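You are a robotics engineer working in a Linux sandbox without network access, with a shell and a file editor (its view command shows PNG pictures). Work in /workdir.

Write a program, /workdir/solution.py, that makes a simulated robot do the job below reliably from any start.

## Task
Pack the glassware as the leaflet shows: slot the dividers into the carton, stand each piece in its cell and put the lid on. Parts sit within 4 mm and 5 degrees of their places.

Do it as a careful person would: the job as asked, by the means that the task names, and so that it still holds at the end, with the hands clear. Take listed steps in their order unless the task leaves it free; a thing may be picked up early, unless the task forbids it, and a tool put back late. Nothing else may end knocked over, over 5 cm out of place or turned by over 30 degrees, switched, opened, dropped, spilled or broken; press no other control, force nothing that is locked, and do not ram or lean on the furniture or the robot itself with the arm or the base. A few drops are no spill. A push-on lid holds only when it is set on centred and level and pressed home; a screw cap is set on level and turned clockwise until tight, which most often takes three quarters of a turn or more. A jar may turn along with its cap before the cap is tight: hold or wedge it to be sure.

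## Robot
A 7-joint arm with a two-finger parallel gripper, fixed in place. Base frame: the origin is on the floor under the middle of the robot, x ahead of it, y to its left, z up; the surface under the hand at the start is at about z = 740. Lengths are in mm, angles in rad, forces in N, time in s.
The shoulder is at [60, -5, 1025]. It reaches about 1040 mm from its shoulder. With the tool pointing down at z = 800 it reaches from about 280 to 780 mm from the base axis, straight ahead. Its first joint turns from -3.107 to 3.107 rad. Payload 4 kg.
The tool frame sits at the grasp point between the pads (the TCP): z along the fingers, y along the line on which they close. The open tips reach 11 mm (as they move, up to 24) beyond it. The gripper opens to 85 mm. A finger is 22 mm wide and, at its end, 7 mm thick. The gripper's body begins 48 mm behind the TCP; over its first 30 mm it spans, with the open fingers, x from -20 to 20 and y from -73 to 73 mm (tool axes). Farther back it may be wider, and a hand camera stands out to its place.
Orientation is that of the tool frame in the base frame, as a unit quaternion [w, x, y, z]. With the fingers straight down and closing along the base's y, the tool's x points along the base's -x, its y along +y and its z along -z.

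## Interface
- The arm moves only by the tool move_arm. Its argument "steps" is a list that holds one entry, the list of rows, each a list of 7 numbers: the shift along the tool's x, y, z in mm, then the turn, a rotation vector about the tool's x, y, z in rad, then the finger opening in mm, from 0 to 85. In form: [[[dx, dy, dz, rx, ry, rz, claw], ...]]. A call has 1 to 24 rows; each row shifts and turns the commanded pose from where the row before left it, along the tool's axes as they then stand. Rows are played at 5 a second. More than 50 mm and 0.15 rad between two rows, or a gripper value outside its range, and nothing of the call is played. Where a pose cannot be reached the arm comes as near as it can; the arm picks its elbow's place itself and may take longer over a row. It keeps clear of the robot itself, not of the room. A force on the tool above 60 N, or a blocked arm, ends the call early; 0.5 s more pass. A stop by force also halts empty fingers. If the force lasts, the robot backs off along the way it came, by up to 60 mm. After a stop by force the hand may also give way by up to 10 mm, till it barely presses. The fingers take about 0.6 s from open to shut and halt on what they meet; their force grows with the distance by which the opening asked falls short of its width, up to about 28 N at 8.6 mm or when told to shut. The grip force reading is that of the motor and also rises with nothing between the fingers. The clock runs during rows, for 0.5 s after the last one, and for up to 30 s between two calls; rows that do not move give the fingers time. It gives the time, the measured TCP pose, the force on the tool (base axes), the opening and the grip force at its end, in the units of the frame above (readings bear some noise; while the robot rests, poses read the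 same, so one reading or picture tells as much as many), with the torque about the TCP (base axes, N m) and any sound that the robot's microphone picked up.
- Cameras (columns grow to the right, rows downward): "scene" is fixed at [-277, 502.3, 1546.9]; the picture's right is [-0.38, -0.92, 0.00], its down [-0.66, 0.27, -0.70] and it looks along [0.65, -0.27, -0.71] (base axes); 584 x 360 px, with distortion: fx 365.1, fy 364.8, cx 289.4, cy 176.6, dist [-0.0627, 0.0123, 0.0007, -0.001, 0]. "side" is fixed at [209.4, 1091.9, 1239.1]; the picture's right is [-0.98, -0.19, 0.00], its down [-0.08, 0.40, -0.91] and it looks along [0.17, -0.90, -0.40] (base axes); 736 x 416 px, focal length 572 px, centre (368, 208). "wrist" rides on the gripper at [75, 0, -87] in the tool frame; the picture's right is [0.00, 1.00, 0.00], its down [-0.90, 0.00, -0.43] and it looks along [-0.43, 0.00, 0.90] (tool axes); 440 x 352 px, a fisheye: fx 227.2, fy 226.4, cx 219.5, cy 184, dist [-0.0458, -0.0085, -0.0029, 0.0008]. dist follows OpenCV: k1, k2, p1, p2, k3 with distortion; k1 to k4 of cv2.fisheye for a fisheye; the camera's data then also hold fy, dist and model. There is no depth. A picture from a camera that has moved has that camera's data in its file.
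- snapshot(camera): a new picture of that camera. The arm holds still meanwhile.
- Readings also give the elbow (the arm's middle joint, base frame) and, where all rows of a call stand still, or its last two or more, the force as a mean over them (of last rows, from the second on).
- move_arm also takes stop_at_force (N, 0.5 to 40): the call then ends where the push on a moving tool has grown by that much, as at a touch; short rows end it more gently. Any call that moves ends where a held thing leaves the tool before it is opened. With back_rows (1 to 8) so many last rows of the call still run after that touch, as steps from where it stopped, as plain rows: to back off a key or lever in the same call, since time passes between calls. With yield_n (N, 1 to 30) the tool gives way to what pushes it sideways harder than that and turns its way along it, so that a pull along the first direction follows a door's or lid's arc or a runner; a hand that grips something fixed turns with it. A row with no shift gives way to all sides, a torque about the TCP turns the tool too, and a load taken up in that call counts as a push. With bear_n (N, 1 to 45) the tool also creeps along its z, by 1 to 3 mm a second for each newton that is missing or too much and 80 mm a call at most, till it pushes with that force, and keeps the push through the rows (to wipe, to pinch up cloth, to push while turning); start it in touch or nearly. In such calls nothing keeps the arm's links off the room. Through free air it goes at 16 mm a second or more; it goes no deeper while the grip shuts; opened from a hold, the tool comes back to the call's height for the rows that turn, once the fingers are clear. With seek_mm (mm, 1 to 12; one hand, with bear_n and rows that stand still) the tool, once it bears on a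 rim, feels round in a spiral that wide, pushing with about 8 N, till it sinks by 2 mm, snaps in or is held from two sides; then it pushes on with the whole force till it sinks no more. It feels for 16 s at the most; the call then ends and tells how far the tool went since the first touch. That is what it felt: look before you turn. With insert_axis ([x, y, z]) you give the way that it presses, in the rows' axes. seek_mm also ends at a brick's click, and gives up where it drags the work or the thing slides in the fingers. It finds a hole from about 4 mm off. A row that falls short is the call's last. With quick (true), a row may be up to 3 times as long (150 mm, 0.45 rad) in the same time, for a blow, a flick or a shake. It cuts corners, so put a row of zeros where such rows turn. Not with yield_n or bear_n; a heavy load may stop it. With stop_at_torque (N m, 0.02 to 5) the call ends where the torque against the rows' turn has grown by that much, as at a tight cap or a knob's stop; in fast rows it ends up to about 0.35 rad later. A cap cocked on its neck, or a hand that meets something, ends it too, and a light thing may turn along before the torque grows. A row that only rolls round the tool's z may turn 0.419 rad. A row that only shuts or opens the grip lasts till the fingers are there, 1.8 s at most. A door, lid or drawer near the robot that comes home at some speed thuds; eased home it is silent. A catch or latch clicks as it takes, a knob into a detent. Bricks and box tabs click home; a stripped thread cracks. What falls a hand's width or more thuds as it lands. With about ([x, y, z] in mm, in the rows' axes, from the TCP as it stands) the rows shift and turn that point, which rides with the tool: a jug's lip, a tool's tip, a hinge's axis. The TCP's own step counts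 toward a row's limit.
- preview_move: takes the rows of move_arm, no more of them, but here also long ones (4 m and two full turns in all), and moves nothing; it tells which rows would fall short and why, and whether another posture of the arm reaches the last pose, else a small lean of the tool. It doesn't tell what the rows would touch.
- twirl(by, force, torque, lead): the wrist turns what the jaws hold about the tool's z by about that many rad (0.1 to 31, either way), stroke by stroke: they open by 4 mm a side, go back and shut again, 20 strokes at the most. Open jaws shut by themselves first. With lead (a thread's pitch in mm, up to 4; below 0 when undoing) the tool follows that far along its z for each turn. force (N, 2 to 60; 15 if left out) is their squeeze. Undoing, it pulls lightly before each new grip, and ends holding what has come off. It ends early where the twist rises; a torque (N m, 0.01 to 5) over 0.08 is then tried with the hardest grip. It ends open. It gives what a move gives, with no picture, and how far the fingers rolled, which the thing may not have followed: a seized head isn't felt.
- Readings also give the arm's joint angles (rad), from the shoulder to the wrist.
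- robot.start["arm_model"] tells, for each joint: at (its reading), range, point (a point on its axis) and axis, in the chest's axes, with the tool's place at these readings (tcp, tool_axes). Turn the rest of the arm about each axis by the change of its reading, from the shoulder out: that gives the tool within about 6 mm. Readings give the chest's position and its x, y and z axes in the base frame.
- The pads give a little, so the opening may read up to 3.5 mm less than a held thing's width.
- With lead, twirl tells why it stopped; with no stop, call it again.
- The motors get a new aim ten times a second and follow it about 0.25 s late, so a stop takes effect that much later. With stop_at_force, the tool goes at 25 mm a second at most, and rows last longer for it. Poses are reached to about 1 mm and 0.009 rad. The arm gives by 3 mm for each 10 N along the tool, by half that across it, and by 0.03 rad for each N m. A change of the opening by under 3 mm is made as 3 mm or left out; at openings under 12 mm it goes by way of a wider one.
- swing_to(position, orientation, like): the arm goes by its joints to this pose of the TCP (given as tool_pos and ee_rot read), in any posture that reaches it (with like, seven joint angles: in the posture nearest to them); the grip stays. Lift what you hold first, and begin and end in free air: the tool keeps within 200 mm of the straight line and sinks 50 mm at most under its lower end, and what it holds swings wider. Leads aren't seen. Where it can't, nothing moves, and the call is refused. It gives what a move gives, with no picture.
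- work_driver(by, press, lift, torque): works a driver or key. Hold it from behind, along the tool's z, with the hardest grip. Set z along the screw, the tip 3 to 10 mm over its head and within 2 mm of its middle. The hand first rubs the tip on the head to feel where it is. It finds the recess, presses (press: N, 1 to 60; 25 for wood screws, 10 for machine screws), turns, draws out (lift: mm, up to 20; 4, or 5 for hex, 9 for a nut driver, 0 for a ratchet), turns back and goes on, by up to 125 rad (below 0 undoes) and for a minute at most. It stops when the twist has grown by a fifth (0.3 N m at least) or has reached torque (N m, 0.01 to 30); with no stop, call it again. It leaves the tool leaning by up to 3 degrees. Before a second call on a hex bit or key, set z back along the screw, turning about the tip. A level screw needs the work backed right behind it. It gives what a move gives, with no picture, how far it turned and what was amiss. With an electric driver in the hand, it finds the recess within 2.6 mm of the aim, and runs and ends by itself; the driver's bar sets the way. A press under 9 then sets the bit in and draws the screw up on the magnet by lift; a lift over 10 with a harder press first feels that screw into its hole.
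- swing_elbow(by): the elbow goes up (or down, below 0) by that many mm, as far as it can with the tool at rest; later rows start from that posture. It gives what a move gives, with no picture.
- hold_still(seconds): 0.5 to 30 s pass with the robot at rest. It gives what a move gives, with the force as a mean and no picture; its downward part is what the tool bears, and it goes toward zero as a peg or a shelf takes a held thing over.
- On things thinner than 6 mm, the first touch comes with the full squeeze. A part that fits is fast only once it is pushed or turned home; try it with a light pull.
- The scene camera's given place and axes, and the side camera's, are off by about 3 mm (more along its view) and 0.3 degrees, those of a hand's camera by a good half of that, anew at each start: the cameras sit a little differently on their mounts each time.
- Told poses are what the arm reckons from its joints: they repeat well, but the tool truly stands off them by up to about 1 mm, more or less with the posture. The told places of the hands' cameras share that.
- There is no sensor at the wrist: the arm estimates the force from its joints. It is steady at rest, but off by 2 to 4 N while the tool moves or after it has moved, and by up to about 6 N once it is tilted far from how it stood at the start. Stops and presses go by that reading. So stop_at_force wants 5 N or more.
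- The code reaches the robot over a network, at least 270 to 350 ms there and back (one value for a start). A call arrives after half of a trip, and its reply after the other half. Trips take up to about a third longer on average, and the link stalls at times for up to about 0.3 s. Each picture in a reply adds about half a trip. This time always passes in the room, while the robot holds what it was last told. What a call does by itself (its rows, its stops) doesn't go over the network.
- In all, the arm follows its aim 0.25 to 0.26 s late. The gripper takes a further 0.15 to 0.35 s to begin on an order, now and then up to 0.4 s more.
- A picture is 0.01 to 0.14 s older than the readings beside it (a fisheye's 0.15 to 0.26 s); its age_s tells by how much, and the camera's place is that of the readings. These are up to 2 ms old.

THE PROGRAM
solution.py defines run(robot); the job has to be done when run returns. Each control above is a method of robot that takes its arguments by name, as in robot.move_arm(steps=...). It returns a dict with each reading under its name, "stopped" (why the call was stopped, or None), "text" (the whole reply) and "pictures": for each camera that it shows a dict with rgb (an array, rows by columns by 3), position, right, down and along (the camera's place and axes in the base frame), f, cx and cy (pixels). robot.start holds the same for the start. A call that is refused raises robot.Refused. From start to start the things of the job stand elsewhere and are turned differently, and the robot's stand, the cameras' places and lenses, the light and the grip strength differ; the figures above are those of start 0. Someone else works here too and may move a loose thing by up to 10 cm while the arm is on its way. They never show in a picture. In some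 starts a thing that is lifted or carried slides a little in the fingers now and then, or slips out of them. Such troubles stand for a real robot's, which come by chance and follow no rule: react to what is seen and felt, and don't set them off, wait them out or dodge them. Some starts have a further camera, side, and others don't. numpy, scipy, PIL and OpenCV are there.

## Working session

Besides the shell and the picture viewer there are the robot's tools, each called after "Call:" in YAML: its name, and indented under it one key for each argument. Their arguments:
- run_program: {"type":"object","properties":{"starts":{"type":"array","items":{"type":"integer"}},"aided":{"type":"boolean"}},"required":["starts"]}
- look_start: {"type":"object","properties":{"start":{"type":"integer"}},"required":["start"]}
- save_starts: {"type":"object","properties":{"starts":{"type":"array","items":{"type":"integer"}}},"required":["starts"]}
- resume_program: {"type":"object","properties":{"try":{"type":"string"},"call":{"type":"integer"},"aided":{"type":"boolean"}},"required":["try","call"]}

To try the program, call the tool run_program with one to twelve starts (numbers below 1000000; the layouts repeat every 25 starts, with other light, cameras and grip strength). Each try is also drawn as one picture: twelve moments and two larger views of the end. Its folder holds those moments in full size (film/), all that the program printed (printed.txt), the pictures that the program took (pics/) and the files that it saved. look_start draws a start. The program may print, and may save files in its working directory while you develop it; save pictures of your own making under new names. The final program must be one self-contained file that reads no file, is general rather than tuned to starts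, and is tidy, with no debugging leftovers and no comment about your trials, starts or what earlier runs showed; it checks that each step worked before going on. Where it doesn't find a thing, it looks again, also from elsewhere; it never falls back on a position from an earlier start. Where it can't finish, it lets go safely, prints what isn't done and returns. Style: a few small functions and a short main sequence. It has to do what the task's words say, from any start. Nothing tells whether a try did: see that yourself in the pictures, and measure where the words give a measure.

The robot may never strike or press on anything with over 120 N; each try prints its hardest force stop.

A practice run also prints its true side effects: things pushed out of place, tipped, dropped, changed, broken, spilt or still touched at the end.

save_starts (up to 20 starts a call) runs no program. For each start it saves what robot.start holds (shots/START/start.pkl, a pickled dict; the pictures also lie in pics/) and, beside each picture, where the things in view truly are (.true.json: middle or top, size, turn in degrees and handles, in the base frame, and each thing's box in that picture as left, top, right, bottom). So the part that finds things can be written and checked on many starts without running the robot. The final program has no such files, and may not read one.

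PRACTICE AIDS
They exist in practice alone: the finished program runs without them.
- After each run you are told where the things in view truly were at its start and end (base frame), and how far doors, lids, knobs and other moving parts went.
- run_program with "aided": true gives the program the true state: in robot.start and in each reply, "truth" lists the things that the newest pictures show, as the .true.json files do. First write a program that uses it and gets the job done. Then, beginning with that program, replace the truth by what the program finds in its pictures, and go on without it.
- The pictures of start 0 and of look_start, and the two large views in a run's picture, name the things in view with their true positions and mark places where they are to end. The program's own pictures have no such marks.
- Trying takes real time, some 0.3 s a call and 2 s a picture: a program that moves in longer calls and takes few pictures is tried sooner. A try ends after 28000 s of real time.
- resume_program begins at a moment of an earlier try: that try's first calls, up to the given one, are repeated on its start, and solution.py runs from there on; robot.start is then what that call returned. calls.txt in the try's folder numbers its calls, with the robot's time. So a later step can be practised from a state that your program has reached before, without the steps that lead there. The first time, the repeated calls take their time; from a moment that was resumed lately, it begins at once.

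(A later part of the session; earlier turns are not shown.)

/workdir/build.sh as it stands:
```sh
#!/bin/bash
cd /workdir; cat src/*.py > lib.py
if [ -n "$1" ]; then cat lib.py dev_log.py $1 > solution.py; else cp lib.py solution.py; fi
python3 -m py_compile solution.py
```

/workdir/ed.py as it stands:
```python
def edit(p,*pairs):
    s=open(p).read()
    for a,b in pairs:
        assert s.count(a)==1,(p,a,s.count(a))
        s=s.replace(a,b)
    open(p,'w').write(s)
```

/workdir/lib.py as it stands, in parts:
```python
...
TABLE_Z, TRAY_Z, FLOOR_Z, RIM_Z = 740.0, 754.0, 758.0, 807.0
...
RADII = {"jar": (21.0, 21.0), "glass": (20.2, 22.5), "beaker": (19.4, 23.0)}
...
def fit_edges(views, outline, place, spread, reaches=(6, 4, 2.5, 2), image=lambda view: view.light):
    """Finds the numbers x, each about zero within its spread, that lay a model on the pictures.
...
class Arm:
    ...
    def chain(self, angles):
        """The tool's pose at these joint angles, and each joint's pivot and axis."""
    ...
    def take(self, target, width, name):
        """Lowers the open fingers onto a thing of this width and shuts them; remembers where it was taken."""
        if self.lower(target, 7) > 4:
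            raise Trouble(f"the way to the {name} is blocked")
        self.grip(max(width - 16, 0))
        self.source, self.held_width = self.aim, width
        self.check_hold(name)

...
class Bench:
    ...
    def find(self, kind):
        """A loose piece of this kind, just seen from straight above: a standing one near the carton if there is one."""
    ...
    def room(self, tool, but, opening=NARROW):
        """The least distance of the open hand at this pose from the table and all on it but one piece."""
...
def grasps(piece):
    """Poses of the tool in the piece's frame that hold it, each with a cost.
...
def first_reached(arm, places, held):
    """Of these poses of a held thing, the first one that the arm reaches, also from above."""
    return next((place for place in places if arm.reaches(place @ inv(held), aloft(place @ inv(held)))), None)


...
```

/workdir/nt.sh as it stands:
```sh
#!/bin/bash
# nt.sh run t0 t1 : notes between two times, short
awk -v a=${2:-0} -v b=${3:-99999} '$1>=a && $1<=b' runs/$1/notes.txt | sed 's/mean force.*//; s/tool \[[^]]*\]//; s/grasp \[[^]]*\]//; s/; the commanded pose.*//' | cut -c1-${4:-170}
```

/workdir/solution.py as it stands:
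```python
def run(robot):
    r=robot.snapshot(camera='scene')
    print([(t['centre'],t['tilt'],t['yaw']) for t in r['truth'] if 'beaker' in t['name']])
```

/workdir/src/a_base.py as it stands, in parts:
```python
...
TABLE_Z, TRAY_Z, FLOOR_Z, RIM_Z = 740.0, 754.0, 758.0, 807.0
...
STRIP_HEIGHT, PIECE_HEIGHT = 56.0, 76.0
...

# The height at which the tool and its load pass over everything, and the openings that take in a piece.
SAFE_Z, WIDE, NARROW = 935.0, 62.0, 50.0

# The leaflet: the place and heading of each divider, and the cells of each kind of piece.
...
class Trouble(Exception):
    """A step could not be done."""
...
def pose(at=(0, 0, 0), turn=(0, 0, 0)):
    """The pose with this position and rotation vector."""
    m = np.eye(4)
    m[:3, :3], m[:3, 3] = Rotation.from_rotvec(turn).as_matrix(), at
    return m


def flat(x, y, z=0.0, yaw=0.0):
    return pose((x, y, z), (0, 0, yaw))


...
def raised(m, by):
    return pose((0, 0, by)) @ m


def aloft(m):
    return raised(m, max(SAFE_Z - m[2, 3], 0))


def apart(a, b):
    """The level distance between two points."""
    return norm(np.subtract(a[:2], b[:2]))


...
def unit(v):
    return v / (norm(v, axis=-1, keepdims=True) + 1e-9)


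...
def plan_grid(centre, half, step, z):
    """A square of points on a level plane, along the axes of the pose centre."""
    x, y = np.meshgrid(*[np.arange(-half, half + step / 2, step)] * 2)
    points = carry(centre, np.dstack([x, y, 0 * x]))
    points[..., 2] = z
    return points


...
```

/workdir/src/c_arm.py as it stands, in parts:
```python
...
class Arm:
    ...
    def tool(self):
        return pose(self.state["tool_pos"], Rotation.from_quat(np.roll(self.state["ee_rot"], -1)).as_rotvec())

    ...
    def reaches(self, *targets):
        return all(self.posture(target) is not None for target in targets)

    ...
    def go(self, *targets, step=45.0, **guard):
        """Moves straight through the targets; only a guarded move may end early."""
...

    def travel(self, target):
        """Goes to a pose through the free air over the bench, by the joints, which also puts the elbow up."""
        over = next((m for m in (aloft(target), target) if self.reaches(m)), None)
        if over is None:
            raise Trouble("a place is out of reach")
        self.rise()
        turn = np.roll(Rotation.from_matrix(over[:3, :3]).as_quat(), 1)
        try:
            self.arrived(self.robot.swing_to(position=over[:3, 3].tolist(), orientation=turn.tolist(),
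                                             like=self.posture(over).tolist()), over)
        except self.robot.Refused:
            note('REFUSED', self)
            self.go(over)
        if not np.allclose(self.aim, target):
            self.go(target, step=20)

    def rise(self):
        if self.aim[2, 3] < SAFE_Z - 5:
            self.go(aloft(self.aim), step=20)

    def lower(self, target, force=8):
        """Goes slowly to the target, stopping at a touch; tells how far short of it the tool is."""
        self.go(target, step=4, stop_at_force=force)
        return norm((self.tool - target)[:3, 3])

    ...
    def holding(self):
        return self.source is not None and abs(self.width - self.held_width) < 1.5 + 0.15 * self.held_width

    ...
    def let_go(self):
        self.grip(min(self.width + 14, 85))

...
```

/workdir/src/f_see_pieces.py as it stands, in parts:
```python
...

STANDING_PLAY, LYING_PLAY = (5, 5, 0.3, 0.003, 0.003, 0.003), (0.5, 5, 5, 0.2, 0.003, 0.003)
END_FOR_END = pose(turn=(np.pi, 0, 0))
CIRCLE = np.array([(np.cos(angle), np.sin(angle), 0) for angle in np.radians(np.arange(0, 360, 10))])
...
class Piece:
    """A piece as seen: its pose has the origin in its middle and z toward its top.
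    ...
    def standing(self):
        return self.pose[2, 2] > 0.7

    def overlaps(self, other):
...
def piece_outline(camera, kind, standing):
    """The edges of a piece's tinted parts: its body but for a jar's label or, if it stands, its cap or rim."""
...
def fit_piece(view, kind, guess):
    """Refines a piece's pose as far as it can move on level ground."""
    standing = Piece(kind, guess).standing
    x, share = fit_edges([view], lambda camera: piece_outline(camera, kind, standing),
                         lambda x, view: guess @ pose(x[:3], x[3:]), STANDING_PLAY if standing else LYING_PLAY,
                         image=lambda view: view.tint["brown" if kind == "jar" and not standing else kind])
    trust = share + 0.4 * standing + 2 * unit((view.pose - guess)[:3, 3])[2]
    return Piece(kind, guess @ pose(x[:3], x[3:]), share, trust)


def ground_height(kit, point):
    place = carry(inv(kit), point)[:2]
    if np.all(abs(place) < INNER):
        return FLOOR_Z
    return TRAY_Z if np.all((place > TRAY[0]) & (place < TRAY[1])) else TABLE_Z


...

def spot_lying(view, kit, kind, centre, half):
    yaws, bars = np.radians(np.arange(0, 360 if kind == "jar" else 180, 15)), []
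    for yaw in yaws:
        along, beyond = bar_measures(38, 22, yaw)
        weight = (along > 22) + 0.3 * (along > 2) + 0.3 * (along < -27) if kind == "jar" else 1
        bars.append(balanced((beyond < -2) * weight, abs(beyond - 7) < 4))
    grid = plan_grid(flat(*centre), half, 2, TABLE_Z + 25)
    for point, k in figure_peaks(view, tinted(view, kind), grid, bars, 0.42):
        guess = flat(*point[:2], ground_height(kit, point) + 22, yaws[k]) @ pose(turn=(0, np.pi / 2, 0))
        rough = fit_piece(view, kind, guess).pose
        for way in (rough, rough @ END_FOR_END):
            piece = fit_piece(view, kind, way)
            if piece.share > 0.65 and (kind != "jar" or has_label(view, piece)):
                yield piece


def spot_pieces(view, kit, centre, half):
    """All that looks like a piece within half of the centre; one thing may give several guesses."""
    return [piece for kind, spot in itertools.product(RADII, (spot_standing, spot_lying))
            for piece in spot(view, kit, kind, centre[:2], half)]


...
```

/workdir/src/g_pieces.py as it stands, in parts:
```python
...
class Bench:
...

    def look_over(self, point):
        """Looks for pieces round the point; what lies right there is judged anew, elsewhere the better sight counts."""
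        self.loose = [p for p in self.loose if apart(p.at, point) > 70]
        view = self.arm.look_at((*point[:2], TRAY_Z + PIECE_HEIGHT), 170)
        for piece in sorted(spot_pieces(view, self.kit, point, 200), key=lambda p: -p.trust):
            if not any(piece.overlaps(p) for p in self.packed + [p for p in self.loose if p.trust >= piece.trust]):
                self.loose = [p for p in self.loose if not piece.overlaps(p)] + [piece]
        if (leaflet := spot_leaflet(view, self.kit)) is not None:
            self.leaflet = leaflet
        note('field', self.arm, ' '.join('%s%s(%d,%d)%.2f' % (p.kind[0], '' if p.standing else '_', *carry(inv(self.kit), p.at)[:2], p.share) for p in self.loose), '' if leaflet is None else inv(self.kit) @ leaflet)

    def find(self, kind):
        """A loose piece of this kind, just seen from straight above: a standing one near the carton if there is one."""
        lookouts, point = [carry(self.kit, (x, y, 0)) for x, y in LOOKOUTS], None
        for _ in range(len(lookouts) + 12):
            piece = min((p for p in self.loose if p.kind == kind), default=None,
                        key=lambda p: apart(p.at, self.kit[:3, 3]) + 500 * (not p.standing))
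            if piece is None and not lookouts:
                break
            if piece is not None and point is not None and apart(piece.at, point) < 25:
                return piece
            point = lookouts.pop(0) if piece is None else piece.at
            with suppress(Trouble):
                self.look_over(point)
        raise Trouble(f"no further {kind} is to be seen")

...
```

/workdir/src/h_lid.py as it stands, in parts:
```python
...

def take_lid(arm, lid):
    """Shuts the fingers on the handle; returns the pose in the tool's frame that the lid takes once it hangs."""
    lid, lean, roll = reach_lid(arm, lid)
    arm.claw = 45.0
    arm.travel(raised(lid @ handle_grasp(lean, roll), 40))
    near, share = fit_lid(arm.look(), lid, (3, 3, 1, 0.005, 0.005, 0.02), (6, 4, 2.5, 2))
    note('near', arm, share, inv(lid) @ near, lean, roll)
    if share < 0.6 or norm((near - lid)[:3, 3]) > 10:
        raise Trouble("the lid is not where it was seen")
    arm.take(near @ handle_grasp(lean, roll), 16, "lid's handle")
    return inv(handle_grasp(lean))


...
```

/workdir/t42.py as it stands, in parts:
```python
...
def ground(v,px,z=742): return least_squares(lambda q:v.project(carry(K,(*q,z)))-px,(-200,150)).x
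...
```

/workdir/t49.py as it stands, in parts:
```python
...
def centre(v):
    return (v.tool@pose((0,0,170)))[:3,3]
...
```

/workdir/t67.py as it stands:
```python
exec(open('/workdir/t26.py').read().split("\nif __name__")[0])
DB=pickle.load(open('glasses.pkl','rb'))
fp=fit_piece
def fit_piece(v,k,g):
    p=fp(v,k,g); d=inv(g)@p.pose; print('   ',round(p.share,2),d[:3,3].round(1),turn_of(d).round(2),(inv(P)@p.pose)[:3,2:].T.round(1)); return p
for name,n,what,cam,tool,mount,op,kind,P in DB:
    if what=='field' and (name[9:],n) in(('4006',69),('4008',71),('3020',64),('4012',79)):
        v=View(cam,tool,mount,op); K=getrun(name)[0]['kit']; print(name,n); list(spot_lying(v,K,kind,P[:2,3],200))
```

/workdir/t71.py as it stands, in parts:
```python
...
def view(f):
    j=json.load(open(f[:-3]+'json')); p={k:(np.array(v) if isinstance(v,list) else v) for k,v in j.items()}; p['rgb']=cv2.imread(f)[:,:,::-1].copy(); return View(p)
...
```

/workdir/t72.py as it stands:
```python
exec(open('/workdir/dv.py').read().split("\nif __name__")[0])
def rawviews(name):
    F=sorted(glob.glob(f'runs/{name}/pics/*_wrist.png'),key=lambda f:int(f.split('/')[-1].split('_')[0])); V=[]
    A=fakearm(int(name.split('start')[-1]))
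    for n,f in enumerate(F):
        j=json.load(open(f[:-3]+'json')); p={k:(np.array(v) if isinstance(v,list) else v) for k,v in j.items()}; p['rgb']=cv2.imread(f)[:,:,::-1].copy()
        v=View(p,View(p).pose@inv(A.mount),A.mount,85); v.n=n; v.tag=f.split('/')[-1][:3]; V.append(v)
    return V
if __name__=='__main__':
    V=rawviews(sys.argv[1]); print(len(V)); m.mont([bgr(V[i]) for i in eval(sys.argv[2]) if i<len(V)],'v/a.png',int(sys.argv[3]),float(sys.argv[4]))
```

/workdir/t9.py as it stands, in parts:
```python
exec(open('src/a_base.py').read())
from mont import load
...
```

```bash
cd /workdir && cp -r src src_024 && python3 - <<'E'
from ed import edit
edit('src/a_base.py',
("""# The height at which the tool and its load pass over everything, and the openings that take in a piece.
SAFE_Z, WIDE, NARROW = 935.0, 62.0, 50.0
""","""# The height at which the tool and its load pass over everything, and how far a swing may sag.
SAFE_Z, SAG = 935.0, 50.0

# The openings that take in a piece.
WIDE, NARROW = 62.0, 50.0
"""),
("""def aloft(m):
    return raised(m, max(SAFE_Z - m[2, 3], 0))
""","""def aloft(m, height=SAFE_Z):
    return raised(m, max(height - m[2, 3], 0))
"""))
edit('src/c_arm.py',
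("""    def travel(self, target):
        \"\"\"Goes to a pose through the free air over the bench, by the joints, which also puts the elbow up.\"\"\"
        over = next((m for m in (aloft(target), target) if self.reaches(m)), None)
        if over is None:
            raise Trouble("a place is out of reach")
        self.rise()
""","""    def over(self, m):
        \"\"\"The pose over m at which a swing begins or ends: with a load, higher by its sag as far as the arm reaches.\"\"\"
        heights = [SAFE_Z + SAG, SAFE_Z + SAG / 2] * self.holding + [SAFE_Z]
        return next((up for up in (aloft(m, height) for height in heights) if self.reaches(up)), m)

    def travel(self, target):
        \"\"\"Goes to a pose through the free air over the bench, by the joints, which also puts the elbow up.\"\"\"
        over = self.over(target)
        if not self.reaches(over):
            raise Trouble("a place is out of reach")
        self.rise(max(self.over(self.aim)[2, 3], SAFE_Z))
"""),
("""    def rise(self):
        if self.aim[2, 3] < SAFE_Z - 5:
            self.go(aloft(self.aim), step=20)
""","""    def rise(self, height=SAFE_Z):
        if self.aim[2, 3] < height - 5:
            self.go(aloft(self.aim, height), step=20)
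"""),
("return self.source is not None and abs(self.width - self.held_width) < 1.5 + 0.15 * self.held_width",
 "return self.source is not None and bool(abs(self.width - self.held_width) < 1.5 + 0.15 * self.held_width)"))
edit('src/h_lid.py',
("""        take_lid(arm, lid)
        arm.lower(pose(bench.kit[:3, 1] * (39 - gap)) @ arm.aim, 15)
        arm.let_go()
""","""        take_lid(arm, lid)
        taken = arm.aim
        arm.lower(pose(bench.kit[:3, 1] * (39 - gap)) @ taken, 15)
        arm.let_go()
        arm.go(raised(arm.aim, 25), aloft(taken), step=15)
"""))
edit('src/f_see_pieces.py',
("""STANDING_PLAY, LYING_PLAY = (5, 5, 0.3, 0.003, 0.003, 0.003), (0.5, 5, 5, 0.2, 0.003, 0.003)
""",""),
("""        return self.pose[2, 2] > 0.7
""","""        return self.pose[2, 2] > 0.97

    @property
    def leaning(self):
        return not self.standing and abs(self.pose[2, 2]) > 0.1
"""),
("""    \"\"\"Refines a piece's pose as far as it can move on level ground.\"\"\"
    standing = Piece(kind, guess).standing
    x, share = fit_edges([view], lambda camera: piece_outline(camera, kind, standing),
                         lambda x, view: guess @ pose(x[:3], x[3:]), STANDING_PLAY if standing else LYING_PLAY,
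                         image=lambda view: view.tint["brown" if kind == "jar" and not standing else kind])
    trust = share + 0.4 * standing + 2 * unit((view.pose - guess)[:3, 3])[2]
    return Piece(kind, guess @ pose(x[:3], x[3:]), share, trust)
""","""    \"\"\"Refines a piece's pose as far as it can move on level ground; one that leans tilts about its lowest point.\"\"\"
    def place(x):
        return frame @ pose(x[:3], x[3:]) @ inv(frame) @ guess

    piece, axis = Piece(kind, guess), guess[:3, 2]
    lowest = 22 * unit(axis * axis[2] - (0, 0, 1)) - PIECE_HEIGHT / 2 * np.sign(axis[2]) * axis
    frame = flat(*piece.at + lowest * piece.leaning, np.arctan2(axis[1], axis[0]))
    play = (5, 5, 0.4, 0.003, 0.2 if piece.leaning else 0.003, 0.003 if piece.standing else 0.2)
    x, share = fit_edges([view], lambda camera: piece_outline(camera, kind, piece.standing), lambda x, view: place(x),
                         play, image=lambda view: view.tint["brown" if kind == "jar" and not piece.standing else kind])
    trust = share + 0.4 * piece.standing - 0.1 * piece.leaning + 2 * unit((view.pose - guess)[:3, 3])[2]
    return Piece(kind, place(x), share, trust)
"""),
("""def spot_lying(view, kit, kind, centre, half):
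""","""def spot_fallen(view, kit, kind, centre, half, slope=0.0):
    \"\"\"Pieces that lie on their side, or that lean on something at about this slope.\"\"\"
    height = 22 * np.cos(slope) + PIECE_HEIGHT / 2 * abs(np.sin(slope))
"""),
("""    grid = plan_grid(flat(*centre), half, 2, TABLE_Z + 25)
""","""    grid = plan_grid(flat(*centre), half, 2, TRAY_Z + height if slope else TABLE_Z + 25)
"""),
("""        guess = flat(*point[:2], ground_height(kit, point) + 22, yaws[k]) @ pose(turn=(0, np.pi / 2, 0))
""","""        guess = flat(*point[:2], ground_height(kit, point) + height, yaws[k]) @ pose(turn=(0, np.pi / 2 - slope, 0))
"""),
("(spot_standing, spot_lying)","(spot_standing, spot_fallen)"))
E
./build.sh x_none.py; cat > t73.py <<'E'
exec(open('/workdir/t72.py').read().split("\nif __name__")[0])
V=rawviews('024_start7023'); K=flat(665,214,0,-np.pi/4); c=np.array([587,368,793.])
xx,s0=fit_edges(V[2:7],carton_outline,lambda x,v:v.pose@inv(pose(x[4:7],x[7:]))@inv(v.pose)@K@flat(*x[:4]),(10,10,.5,.05,3,3,3,.005,.005,.005),(8,6,4,2.5,2,2))
for v in V: v.pose=v.pose@pose(xx[4:7],xx[7:])
if __name__=='__main__':
  for i in [61,85,86,88,89]+list(range(95,111)):
    v=V[i]; cen=(v.tool@pose((0,0,170)))[:2,3]; t=time.time()
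    F=sorted([p for s in (0,-.9,-.45,.45,.9) for p in spot_fallen(v,K,'beaker',cen,200,s)],key=lambda p:-p.share)
    print(i,round(apart(cen,c)),'%.1fs'%(time.time()-t),' | '.join('%.2f %s %s'%(p.share,(K[:3,:3].T@(p.at-c)).round(),(K[:3,:3].T@p.pose[:3,2]).round(2)) for p in F[:4]))
E
python3 t73.py
```

```text
61 147 1.8s 0.96 [-2.  2.  2.] [ 0.73 -0.11  0.68] | 0.93 [-4.  2.  4.] [ 0.59 -0.1   0.8 ] | 0.75 [-9.  2.  2.] [-0.14  0.09 -0.99] | 0.74 [-2.  2.  4.] [-0.51  0.06 -0.86]
85 77 1.5s 1.00 [-1.  1.  3.] [ 0.69 -0.11  0.71] | 1.00 [   0. -239.   -0.] [-0.   -0.01  1.  ] | 1.00 [-1.  1.  3.] [ 0.69 -0.11  0.71] | 0.71 [   1. -257.  -17.] [ 0.01 -1.   -0.  ]
86 45 1.3s 0.98 [-1.  1.  1.] [ 0.71 -0.12  0.7 ]
88 32 1.8s 0.97 [-1.  2.  3.] [ 0.7  -0.1   0.71] | 0.78 [   2. -253.   -9.] [ 0.12 -0.97  0.22] | 0.74 [   1. -252.   -9.] [ 0.07 -0.97  0.23] | 0.68 [1. 1. 4.] [-0.63  0.15 -0.76]
89 154 1.4s 1.00 [-2. -0.  3.] [ 0.69 -0.13  0.71] | 0.69 [ 1. -0.  3.] [-0.67  0.21 -0.71]
95 233 0.3s 
96 323 0.3s 
97 271 0.6s 
98 113 0.8s 0.96 [-2.  1.  2.] [ 0.75 -0.13  0.65] | 0.75 [-8.  3.  3.] [-0.23 -0.14 -0.96] | 0.70 [-2.  2.  5.] [-0.51 -0.05 -0.86] | 0.67 [-5.  2.  0.] [ 0.75 -0.38 -0.55]
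99 106 0.7s 1.00 [-2. -0.  3.] [ 0.68 -0.11  0.73] | 0.68 [ 0. -0.  4.] [-0.64  0.05 -0.77] | 0.68 [ 1.  0. -4.] [ 0.93 -0.01 -0.37]
100 286 0.3s 
101 173 0.5s 
102 31 0.9s 0.97 [-0.  1.  3.] [ 0.71 -0.11  0.69] | 0.68 [ 2. -0.  3.] [-0.67  0.18 -0.72]
103 187 1.3s 0.97 [-3.  0.  2.] [ 0.76 -0.13  0.63] | 0.97 [-3.  0.  2.] [ 0.77 -0.13  0.63] | 0.75 [ 1. -0. -8.] [ 0.96 -0.13 -0.24] | 0.71 [-1.  0.  1.] [-0.77  0.2  -0.61]
104 7 1.5s 0.98 [-1.  1.  3.] [ 0.7  -0.11  0.7 ] | 0.81 [275.  -4.   8.] [ 0.61 -0.31 -0.73] | 0.75 [272.  -7.   7.] [-0.65  0.33  0.69] | 0.69 [ 1. -0.  4.] [-0.66  0.18 -0.73]
105 432 0.3s 
106 264 0.3s 
107 407 0.3s 
108 462 0.3s 
109 314 0.3s 
110 244 0.3s 
```

```bash
cd /workdir && python3 - <<'E'
from ed import edit
edit('src/f_see_pieces.py',
("""            if piece.share > 0.65 and (kind""","""            if piece.share > (0.85 if slope else 0.65) and (kind"""),
("""def spot_pieces(view, kit, centre, half):
    \"\"\"All that looks like a piece within half of the centre; one thing may give several guesses.\"\"\"
    return [piece for kind, spot in itertools.product(RADII, (spot_standing, spot_fallen))
            for piece in spot(view, kit, kind, centre[:2], half)]
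""","""def spot_pieces(view, kit, centre, half, missed=None):
    \"\"\"Guesses at the pieces within half of the centre; one of a kind that is missed may also be leaning.\"\"\"
    searches = [spot(view, kit, kind, centre[:2], half) for kind in RADII for spot in (spot_standing, spot_fallen)]
    searches += [spot_fallen(view, kit, missed, centre[:2], half, slope) for slope in SLOPES if missed]
    return list(itertools.chain(*searches))
"""),
("END_FOR_END = pose(turn=(np.pi, 0, 0))","END_FOR_END, SLOPES = pose(turn=(np.pi, 0, 0)), (-0.9, -0.45, 0.45, 0.9)"),
("height = 22 * np.cos(slope) +","height = 21.5 * np.cos(slope) +"),
("lowest = 22 * unit","lowest = 21.5 * unit"))
edit('src/g_pieces.py',
("def look_over(self, point):","def look_over(self, point, missed=None):"),
("spot_pieces(view, self.kit, point, 200)","spot_pieces(view, self.kit, point, 200, missed)"),
("""                self.look_over(point)
        raise""","""                self.look_over(point, kind if piece is None or piece.leaning else None)
        raise"""))
E
cat x_pieces.py | head -30; cat dev_log.py | head -50; ./build.sh x_none.py; python3 t60.py
```

```text
def run(robot):
    arm = Arm(robot)
    try:
        LOG['kit'] = kit = calibrate(arm, find_kit(arm))
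        for k, (rack, slot) in enumerate(zip(RACKS, SLOTS)):
            LOG['tag'] = f'strip{k}'
            fit_divider(arm, kit, rack, slot)
        field = Field(arm, kit)
        for k, cell in enumerate(CELLS):
            LOG['tag'] = f'{cell[0]}{k}'
            note('==', arm, LOG['tag'])
            pack_piece(field, *cell)
    except Trouble as e:
        print(LOG['tag'], e)
    finally:
        dump()


import pickle
LOG = {'views': [], 'notes': []}
_look = Arm.look
def _look2(self):
    r, got = self.robot, {}
    class P:
        def snapshot(s, **k): got.update(r.snapshot(**k)); return got
    self.robot = P()
    try: v = _look(self)
    finally: self.robot = r
    LOG['views'].append(dict(mount=self.mount, tool=self.tool, opening=self.state['grip_width'], claw=self.claw, tag=LOG.get('tag'), aim=self.aim, time=self.state['time'], truth=got.get('truth')))
    v.n = len(LOG['views']) - 1
    return v
Arm.look = _look2
def dump(): LOG.pop('arm', 0); pickle.dump(LOG, open('log.pkl', 'wb'))
_run = run
def run(robot):
    try: _run(robot)
    finally: dump()
def note(tag, arm, *a):
    import sys
    o = []
    if tag == '==':
        LOG['tag'] = a[0]
        if a[1].kit is not None: LOG.setdefault('kit', a[1].kit)
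        a = a[:1]
    if tag == 'TROUBLE':
        a = (sys.exc_info()[1],); print('%.0f' % arm.state['time'], LOG.get('tag'), *a); arm.look()
    for x in a:
        if isinstance(x, np.ndarray) and x.shape == (4, 4): o.append('[%.1f %.1f %.1f | %.0f %.0f %.0f]' % (*x[:3, 3], *(1000 * turn_of(x))))
        elif isinstance(x, (float, np.floating)): o.append('%.2f' % x)
        elif isinstance(x, np.ndarray): o.append(str(x.round(1).tolist()))
        else: o.append(str(x))
    s = arm.state
    extra = [l for l in s['text'].split('\n') if not l.startswith(('time', 'tool_pos', 'ee_rot', 'wrist_f', 'moment', 'grip_', 'joint', 'elbow', 'chest'))]
    with open('notes.txt', 'a') as f: print('%.0f v%d' % (s['time'], len(LOG['views']) - 1), tag, *o, 'F', s['wrist_force'], 'w', s['grip_width'], *extra, file=f)Traceback (most recent call last):
  File "/workdir/t60.py", line 22, in <module>
    if __name__=='__main__': ev()
                             ~~^^
  File "/workdir/t60.py", line 8, in ev
    F=[p for p in spot_lying(v,K,'jar',c[:2]+(7,-11),60) if apart(p.at,c)<30]
                  ^^^^^^^^^^
NameError: name 'spot_lying' is not defined. Did you mean: 'spot_lid'?
```

```bash
cd /workdir && sed -i 's/spot_lying/spot_fallen/g' t60.py t67.py mkdb2.py t49.py t26.py 2>/dev/null; cat > x_lean.py <<'E'

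_pack = pack_piece
LEANED = set()
def pack_piece(bench, kind, x, y):
    if kind not in LEANED:
        LEANED.add(kind)
        arm = bench.arm; p = bench.find(kind)
        tilt = {'jar': 0.75, 'glass': 0.6, 'beaker': 0.9}[kind]
        c, s = np.cos(tilt), np.sin(tilt)
        z = TRAY_Z + 38 * c + 21 * s + 1.5
        y0 = -93 - (23.5 + (RIM_Z - z) * s) / c
        base = bench.kit @ pose((40, y0, z), (-tilt, 0, 0))
        best = None
        for g, cost in grasps(p):
            if cost == 0 and bench.room(p.pose @ g, p) > 3 and first_reached(arm, [p.pose], inv(g)) is not None:
                for w in (np.pi / 2, -np.pi / 2):
                    place = base @ flat(0, 0, yaw=w - np.arctan2(g[1, 0], g[0, 0]))
                    if first_reached(arm, [place], inv(g)) is not None and bench.room(place @ g, p, WIDE) > 0: best = best or (g, place)
        if best and p.standing:
            st = Piece.standing
            arm.claw = WIDE if bench.room(p.pose @ best[0], p, WIDE) > 2 else NARROW
            arm.travel(raised(p.pose @ best[0], 40)); arm.take(p.pose @ best[0], 44, kind); arm.rise()
            arm.travel(aloft(best[1] @ best[0])); arm.lower(best[1] @ best[0]); arm.let_go()
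            arm.go(arm.aim @ pose((0, 0, -40)), step=10); arm.rise()
            bench.loose = [q for q in bench.loose if q is not p]
            print('leaned', kind, arm.state['time'])
        else: print('no lean', kind)
    return _pack(bench, kind, x, y)
E
./build.sh x_lean.py; python3 t60.py
```

```text
016_start704 58 near [ 0.07  5.64 -0.29 -4.06] [-510. -187.  762.] 110
miss 0
0 57 [ 0.921 -0.084  0.499 -0.764] [0.072 0.714 0.749 8.476] 0.6896551724137931
1 26 [ 0.822 -0.384  0.078  1.475] [0.169 1.402 0.787 9.589] 0.07407407407407407
```

Call:
run_program:
  starts: [8000,8023,8015]

```text
start 8000: the program ran to its end; ended at 997 s after 475 calls; force stops 0; side effects: none; picture: runs/032_start8000/film.png
truly, at the start (base frame, mm): long divider strip middle [389.0, 148.0, 782.0], turned -45.0 degrees; long divider strip middle [417.0, 177.0, 782.0], turned -45.0 degrees; short divider strip middle [583.0, -60.0, 782.0], turned -45.0 degrees; short divider strip middle [608.0, -35.0, 782.0], turned -45.0 degrees; short divider strip middle [633.0, -11.0, 782.0], turned -45.0 degrees; small beaker middle [262.0, 297.0, 792.0], turned -45.0 degrees; small beaker middle [318.0, 354.0, 792.0], turned -45.0 degrees; small beaker middle [375.0, 410.0, 792.0], turned -45.0 degrees; small beaker middle [431.0, 467.0, 792.0], turned -45.0 degrees; cordial glass middle [93.0, 454.0, 792.0], turned 172.0 degrees; cordial glass middle [262.0, 410.0, 792.0], turned -45.0 degrees; cordial glass middle [318.0, 467.0, 792.0], turned -45.0 degrees; cordial glass middle [375.0, 523.0, 792.0], turned -45.0 degrees; spice jar middle [148.0, 410.0, 792.0], turned -45.0 degrees; spice jar middle [205.0, 467.0, 792.0], turned -45.0 degrees; spice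 jar middle [255.0, 535.0, 792.0], turned -87.0 degrees
truly, at the end (base frame, mm): long divider strip middle [504.0, 264.0, 786.0], turned -45.0 degrees; long divider strip middle [544.0, 304.0, 786.0], turned -45.0 degrees; short divider strip middle [524.0, 284.0, 786.0], turned 45.0 degrees; short divider strip middle [484.0, 324.0, 786.0], turned 45.0 degrees; short divider strip middle [564.0, 244.0, 786.0], turned 45.0 degrees; small beaker middle [425.0, 304.0, 796.0], turned -105.0 degrees; small beaker middle [505.0, 384.0, 796.0], turned -105.0 degrees; small beaker middle [626.0, 264.0, 796.0], turned -90.0 degrees; small beaker middle [544.0, 183.0, 796.0], turned -90.0 degrees; cordial glass middle [544.0, 344.0, 796.0], turned 82.0 degrees; cordial glass middle [504.0, 224.0, 796.0], turned -135.0 degrees; cordial glass middle [463.0, 264.0, 796.0], turned 39.0 degrees; cordial glass middle [585.0, 303.0, 796.0], turned -135.0 degrees; spice jar middle [503.0, 304.0, 796.0], turned -152.0 degrees; spice jar middle [584.0, 224.0, 796.0], turned -135.0 degrees; spice jar middle [544.0, 264.0, 796.0], turned -158.0 degrees
Trouble with divider 2: the divider is not down in its grooves.
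no lean jar
Trouble with jar 1: the jar is not where it was seen.
leaned glass 578.1
no lean beaker
The glassware is packed and the lid is on.

start 8023: the program ran to its end; ended at 1042 s after 479 calls; force stops 0; side effects: none; picture: runs/032_start8023/film.png
truly, at the start (base frame, mm): long divider strip middle [530.0, 78.0, 782.0], turned -45.0 degrees; long divider strip middle [559.0, 106.0, 782.0], turned -45.0 degrees; short divider strip middle [725.0, -131.0, 782.0], turned -45.0 degrees; short divider strip middle [750.0, -106.0, 782.0], turned -45.0 degrees; short divider strip middle [774.0, -81.0, 782.0], turned -45.0 degrees; small beaker middle [419.0, 197.0, 792.0], turned 13.0 degrees; small beaker middle [460.0, 283.0, 792.0], turned -45.0 degrees; small beaker middle [516.0, 339.0, 792.0], turned -45.0 degrees; small beaker middle [573.0, 396.0, 792.0], turned -45.0 degrees; cordial glass middle [276.0, 557.0, 761.0], turned -144.0 degrees; cordial glass middle [344.0, 387.0, 792.0], turned -10.0 degrees; cordial glass middle [442.0, 391.0, 792.0], turned -40.0 degrees; cordial glass middle [591.0, 568.0, 762.0], turned 135.0 degrees; spice jar middle [340.0, 615.0, 762.0], turned 46.0 degrees; spice jar middle [506.0, 443.0, 792.0], turned -152.0 degrees; spice jar middle [403.0, 453.0, 792.0], turned -45.0 degrees
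truly, at the end (base frame, mm): long divider strip middle [644.0, 193.0, 786.0], turned -45.0 degrees; long divider strip middle [685.0, 233.0, 786.0], turned -45.0 degrees; short divider strip middle [665.0, 214.0, 786.0], turned 45.0 degrees; short divider strip middle [624.0, 253.0, 786.0], turned 45.0 degrees; short divider strip middle [705.0, 173.0, 786.0], turned 45.0 degrees; small beaker middle [565.0, 234.0, 796.0], turned -17.0 degrees; small beaker middle [645.0, 315.0, 796.0], turned -75.0 degrees; small beaker middle [766.0, 193.0, 796.0], turned -76.0 degrees; small beaker middle [686.0, 112.0, 796.0], turned -90.0 degrees; cordial glass middle [604.0, 193.0, 796.0], turned 101.0 degrees; cordial glass middle [645.0, 153.0, 796.0], turned -70.0 degrees; cordial glass middle [725.0, 233.0, 796.0], turned -99.0 degrees; cordial glass middle [684.0, 274.0, 796.0], turned -135.0 degrees; spice jar middle [603.0, 274.0, 796.0], turned -30.0 degrees; spice jar middle [725.0, 153.0, 796.0], turned -120.0 degrees; spice jar middle [684.0, 194.0, 796.0], turned -135.0 degrees
no lean jar
Trouble with jar 1: the jar is not where it was seen.
no lean glass
no lean beaker
The glassware is packed and the lid is on.

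start 8015: the program ran to its end; ended at 1266 s after 577 calls; force stops 0; side effects: none; picture: runs/032_start8015/film.png
truly, at the start (base frame, mm): long divider strip middle [330.0, -170.0, 782.0], turned -90.0 degrees; long divider strip middle [370.0, -170.0, 782.0], turned -90.0 degrees; short divider strip middle [320.0, -455.0, 782.0], turned -90.0 degrees; short divider strip middle [355.0, -455.0, 782.0], turned -90.0 degrees; short divider strip middle [390.0, -455.0, 782.0], turned -90.0 degrees; small beaker middle [345.0, 25.0, 792.0], turned -90.0 degrees; small beaker middle [431.0, 2.0, 792.0], turned -128.0 degrees; small beaker middle [512.0, 34.0, 792.0], turned 121.0 degrees; small beaker middle [603.0, 36.0, 792.0], turned 171.0 degrees; cordial glass middle [387.0, 336.0, 762.0], turned 177.0 degrees; cordial glass middle [425.0, 105.0, 792.0], turned -90.0 degrees; cordial glass middle [505.0, 105.0, 792.0], turned -90.0 degrees; cordial glass middle [585.0, 105.0, 792.0], turned -90.0 degrees; spice jar middle [452.0, 252.0, 792.0], turned 82.0 degrees; spice jar middle [425.0, 185.0, 792.0], turned -90.0 degrees; spice jar middle [534.0, 199.0, 792.0], turned 53.0 degrees
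truly, at the end (base frame, mm): long divider strip middle [491.0, -169.0, 786.0], turned -90.0 degrees; long divider strip middle [548.0, -169.0, 786.0], turned -90.0 degrees; short divider strip middle [520.0, -169.0, 786.0], turned 0.0 degrees; short divider strip middle [519.0, -113.0, 786.0], turned 0.0 degrees; short divider strip middle [520.0, -226.0, 786.0], turned 0.0 degrees; small beaker middle [463.0, -85.0, 796.0], turned -135.0 degrees; small beaker middle [578.0, -255.0, 796.0], turned -173.0 degrees; small beaker middle [463.0, -255.0, 796.0], turned 76.0 degrees; small beaker middle [578.0, -84.0, 796.0], turned 126.0 degrees; cordial glass middle [576.0, -140.0, 796.0], turned 142.0 degrees; cordial glass middle [463.0, -197.0, 796.0], turned -150.0 degrees; cordial glass middle [463.0, -140.0, 796.0], turned -88.0 degrees; cordial glass middle [576.0, -196.0, 796.0], turned 171.0 degrees; spice jar middle [519.0, -197.0, 796.0], turned 7.0 degrees; spice jar middle [519.0, -140.0, 796.0], turned -126.0 degrees; spice jar middle [519.0, -254.0, 796.0], turned -19.0 degrees
leaned jar 367.2
Trouble with jar 1: a move ended early (stopped in row 6: the held thing left the tool; the commanded pose is now the measured one).
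Trouble with jar 3: the jar does not go down.
Trouble with jar 3: the jar does not go down.
Trouble with jar 3: a move ended early (stopped in row 5: the held thing left the tool; the commanded pose is now the measured one).
leaned glass 799.9
no lean beaker
The glassware is packed and the lid is on.
```

```bash
cd /workdir; ls; cat final.sh; wc -l src/*.py; ./nt.sh 032_start8015 400 750 220 | head -120
```

```text
__pycache__
arm.py
build.sh
dev_log.py
dm0.pkl
dv.py
ed.py
ends.txt
final.sh
fitlib.py
fp.pkl
geo.py
glasses.pkl
good_023.py
good_024.py
jars.pkl
k.py
lib.py
m.py
mkdb.py
mkdb2.py
mont.py
nt.sh
o1.txt
o2.txt
pics
runs
salv.py
shots
solution.py
src
src_024
start0
t1.py
t10.py
t11.py
t12.py
t13.py
t14.py
t15.py
t16.py
t17.py
t18.py
t19.py
t2.py
t20.py
t21.py
t22.py
t23.py
t24.py
t25.py
t26.py
t27.py
t28.py
t29.py
t3.py
t30.py
t31.py
t32.py
t33.py
t34.py
t35.py
t36.py
t37.py
t38.py
t39.py
t4.py
t40.py
t41.py
t42.py
t43.py
t44.py
t45.py
t46.py
t47.py
t48.py
t49.py
t5.py
t50.py
t51.py
t52.py
t53.py
t54.py
t55.py
t56.py
t57.py
t58.py
t59.py
t6.py
t60.py
t61.py
t62.py
t63.py
t64.py
t65.py
t66.py
t67.py
t7.py
t70.py
t71.py
t72.py
t73.py
t8.py
t9.py
tr.py
v
x.py
x_all.py
x_lean.py
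x_none.py
x_pieces.py
x_strips.py
x_survey.py
#!/bin/bash
# builds the clean solution.py
cd /workdir; cat src/*.py | grep -vE '^\s*(if [^:]*: )?note\(' > solution.py
python3 -m py_compile solution.py; grep -nE 'note\(|LOG|dump' solution.py; awk 'length>120{print FILENAME": "FNR" "length}' solution.py; wc -l solution.py
  245 src/a_base.py
   57 src/b_fit.py
  182 src/c_arm.py
   58 src/d_kit.py
  107 src/e_dividers.py
  147 src/f_see_pieces.py
  239 src/g_pieces.py
  126 src/h_lid.py
   67 src/i_main.py
 1228 total
404 v49 near 0.85 [-0.1 0.0 0.2 | -1 -0 0] room 23.73 in [-0.0 0.0 42.1 | 3035 813 0] F [-1.4, -1.8, 0.9] w 62.3
423 v49 down 1.28 [-0.309, 0.731, 0.335, 1.527, -0.283, 0.929, -0.049] F [1.1, -0.7, 3.2] w 43.7
426 v50   filled 0.70 [-0.7 -0.2 0.4 | -0 0 0] F [-0.9, -2.3, -0.5] w 57.7
426 v50 == jar 2 F [-0.9, -2.3, -0.5] w 57.7
433 v51 field b(-171,-88)1.00 b(-194,-174)1.00 g(-274,-93)0.78 g_(-505,-131)0.99 j_(-385,174)0.93 g(-274,66)1.00 b(-205,83)1.00 b(-203,-7)1.00 g(-274,-13)0.89 j(-421,-65)0.95  F [-0.6, -1.1, 0.1] w 85.2 
439 v52 near 0.85 [0.2 0.1 0.1 | -1 -0 0] room 46.53 in [-0.0 0.0 42.1 | 3035 813 0] F [-0.5, -1.3, 1.0] w 62.3
458 v52 down 1.17 [-0.192, 0.691, 0.347, 1.616, -0.284, 0.888, -0.127] F [-1.8, -0.7, 1.2] w 44.0
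461 v53   filled 0.78 [-1.3 0.4 -0.3 | -0 0 -0] F [-1.6, -1.0, -0.5] w 58.0
461 v53 == jar 3 F [-1.6, -1.0, -0.5] w 58.0
468 v54 field b(-171,-88)1.00 b(-194,-174)1.00 g(-274,-93)0.78 g_(-505,-131)0.99 g(-274,66)1.00 b(-205,83)1.00 b(-203,-7)1.00 g(-274,-13)0.89 j_(-385,173)0.78 [-230.0 146.0 742.1 | 0 0 -40] F [-0.5, -2.3, 0.2] w 84.9 
478 v55 near 0.69 [0.5 0.1 1.5 | 6 -2 0] room 9.33 in [-9.6 0.0 -0.0 | 2221 -0 2221] F [-0.2, -0.4, 1.2] w 62.0
503 v55 SHORT [-0.2 -0.2 -45.8 | -1 -1 -3] stopped in row 5: the force on the tool changed by as much as was asked
503 v55 down 45.76 [-0.557, 0.419, -0.017, 2.19, 0.009, 0.531, -0.775] F [-1.9, -0.6, -0.3] w 43.1 stopped in row 5: the force on the tool changed by as much as was asked
530 v56 field b(-171,-88)1.00 b(-194,-174)1.00 g(-274,-93)0.78 g_(-505,-131)0.99 g(-274,66)1.00 b(-205,83)1.00 b(-203,-7)1.00 g(-274,-13)0.89 j_(-385,173)0.78 j(43,-113)0.83  F [1.1, -1.0, 0.9] w 85.2 
535 v57 field b(-171,-88)1.00 b(-194,-174)1.00 g(-274,-93)0.78 g_(-505,-131)0.99 g(-274,66)1.00 b(-205,83)1.00 b(-203,-7)1.00 g(-274,-13)0.89 j_(-385,173)0.78 j(45,-111)0.89  F [-1.5, -1.6, 0.5] w 85.2
542 v58 near 0.68 [1.2 0.8 0.1 | 0 -0 -0] room 7.69 in [0.0 0.0 42.1 | 3142 0 0] F [-0.5, -0.4, 1.7] w 62.3
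555 v58 SHORT [0.2 0.0 -52.5 | 3 2 -4] stopped in row 13: the force on the tool changed by as much as was asked
555 v58 down 56.41 [-0.218, 0.555, 0.126, 1.623, -0.079, 0.965, -0.414] F [-1.2, -1.3, -0.3] w 43.7 stopped in row 13: the force on the tool changed by as much as was asked
573 v59 field b(-171,-88)1.00 b(-194,-174)1.00 g(-274,-93)0.78 g_(-505,-131)0.99 g(-274,66)1.00 b(-205,83)1.00 b(-203,-7)1.00 g(-274,-13)0.89 j_(-385,173)0.78 j(45,-111)0.89  F [-0.8, -1.7, 0.3] w 85.2 
578 v60 field b(-171,-88)1.00 b(-194,-174)1.00 g(-274,-93)0.78 g_(-505,-131)0.99 g(-274,66)1.00 b(-205,83)1.00 b(-203,-7)1.00 g(-274,-13)0.89 j_(-385,173)0.78 j(45,-112)0.87  F [-0.2, -0.7, -0.7] w 85.2
584 v61 near 0.70 [1.3 0.9 0.1 | 0 -0 -0] room 8.71 in [0.0 0.0 42.1 | 3142 0 0] F [-0.8, -2.2, 1.4] w 62.3
592 v61 SHORT [-0.2 0.1 21.2 | -0 -0 -0] stopped in row 5: the held thing left the tool
600 v62 field b(-171,-88)1.00 b(-194,-174)1.00 g(-274,-93)0.78 g_(-505,-131)0.99 g(-274,66)1.00 b(-205,83)1.00 b(-203,-7)1.00 g(-274,-13)0.89 j_(-385,173)0.78 j(46,-120)0.89  F [-0.6, -1.1, -0.3] w 85.2 
603 v63 field b(-171,-88)1.00 b(-194,-174)1.00 g(-274,-93)0.78 g_(-505,-131)0.99 g(-274,66)1.00 b(-205,83)1.00 b(-203,-7)1.00 g(-274,-13)0.89 j_(-385,173)0.78 j(46,-120)1.00  F [-0.7, -1.5, -1.0] w 85.2
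610 v64 near 0.82 [-0.0 0.1 0.4 | -0 -0 0] room 16.78 in [0.0 0.0 42.1 | 3142 0 0] F [-1.7, -1.3, 1.1] w 62.0
627 v64 down 1.46 [-0.222, 0.641, 0.124, 1.681, -0.103, 0.833, -0.394] F [-1.9, -1.6, 4.2] w 43.7
630 v65   filled 0.70 [-1.0 -0.1 -0.2 | -0 0 -0] F [-1.1, 0.7, -0.9] w 57.7
630 v65 == jar 4 F [-1.1, 0.7, -0.9] w 57.7
638 v66 field b(-171,-88)1.00 b(-194,-174)1.00 g(-274,-93)0.78 g_(-505,-131)0.99 g(-274,66)1.00 b(-205,83)1.00 b(-203,-7)1.00 g(-274,-13)0.89 j_(-384,175)0.74 [-226.0 146.0 742.1 | 0 0 -40] F [-1.3, -1.9, 1.0] w 85.2 
648 v67 near 0.74 [0.5 -0.5 1.0 | -9 -2 -0] room 9.46 in [-9.6 -0.0 -0.0 | -2221 -0 -2221] F [-1.7, -0.7, -0.1] w 62.3
674 v67 down 0.58 [-0.545, 0.539, -0.007, 2.225, 0.016, 0.379, -0.775] F [-2.3, -1.0, 5.1] w 43.1
684 v68 field b(-171,-88)1.00 b(-194,-174)1.00 g(-274,-93)0.78 g_(-505,-131)0.99 g(-274,66)1.00 b(-205,83)1.00 b(-203,-7)1.00 g(-274,-13)0.89 j_(0,-175)0.98  F [-0.5, -1.1, 0.1] w 85.2 
694 v69 near 0.61 [-0.5 -0.4 0.5 | 6 -2 -0] room 7.63 in [-8.8 -0.0 9.7 | -2618 -0 -1736] F [0.3, 0.0, -0.1] w 62.3
704 v69 REFUSED F [-1.1, -0.2, -1.1] w 43.1
722 v69 SHORT [5.9 -0.3 -1.3 | -0 1 -0] stopped in row 10: the force on the tool changed by as much as was asked
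722 v69 down 6.06 [1.018, -1.312, 2.346, 2.267, -0.424, 0.461, 2.525] F [-3.5, -2.9, 1.1] w 43.1 stopped in row 10: the force on the tool changed by as much as was asked
736 v70 field b(-171,-88)1.00 b(-194,-174)1.00 g(-274,-93)0.78 g_(-505,-131)0.99 g(-274,66)1.00 b(-205,83)1.00 b(-203,-7)1.00 g(-274,-13)0.89 j(0,-173)0.95  F [-1.7, -1.2, 1.0] w 85.2 
743 v71 near 0.90 [0.1 -0.3 -0.6 | -0 -1 -0] room 40.93 in [0.0 0.0 42.1 | 3035 -813 -0] F [-1.5, -1.4, 0.0] w 62.3
```

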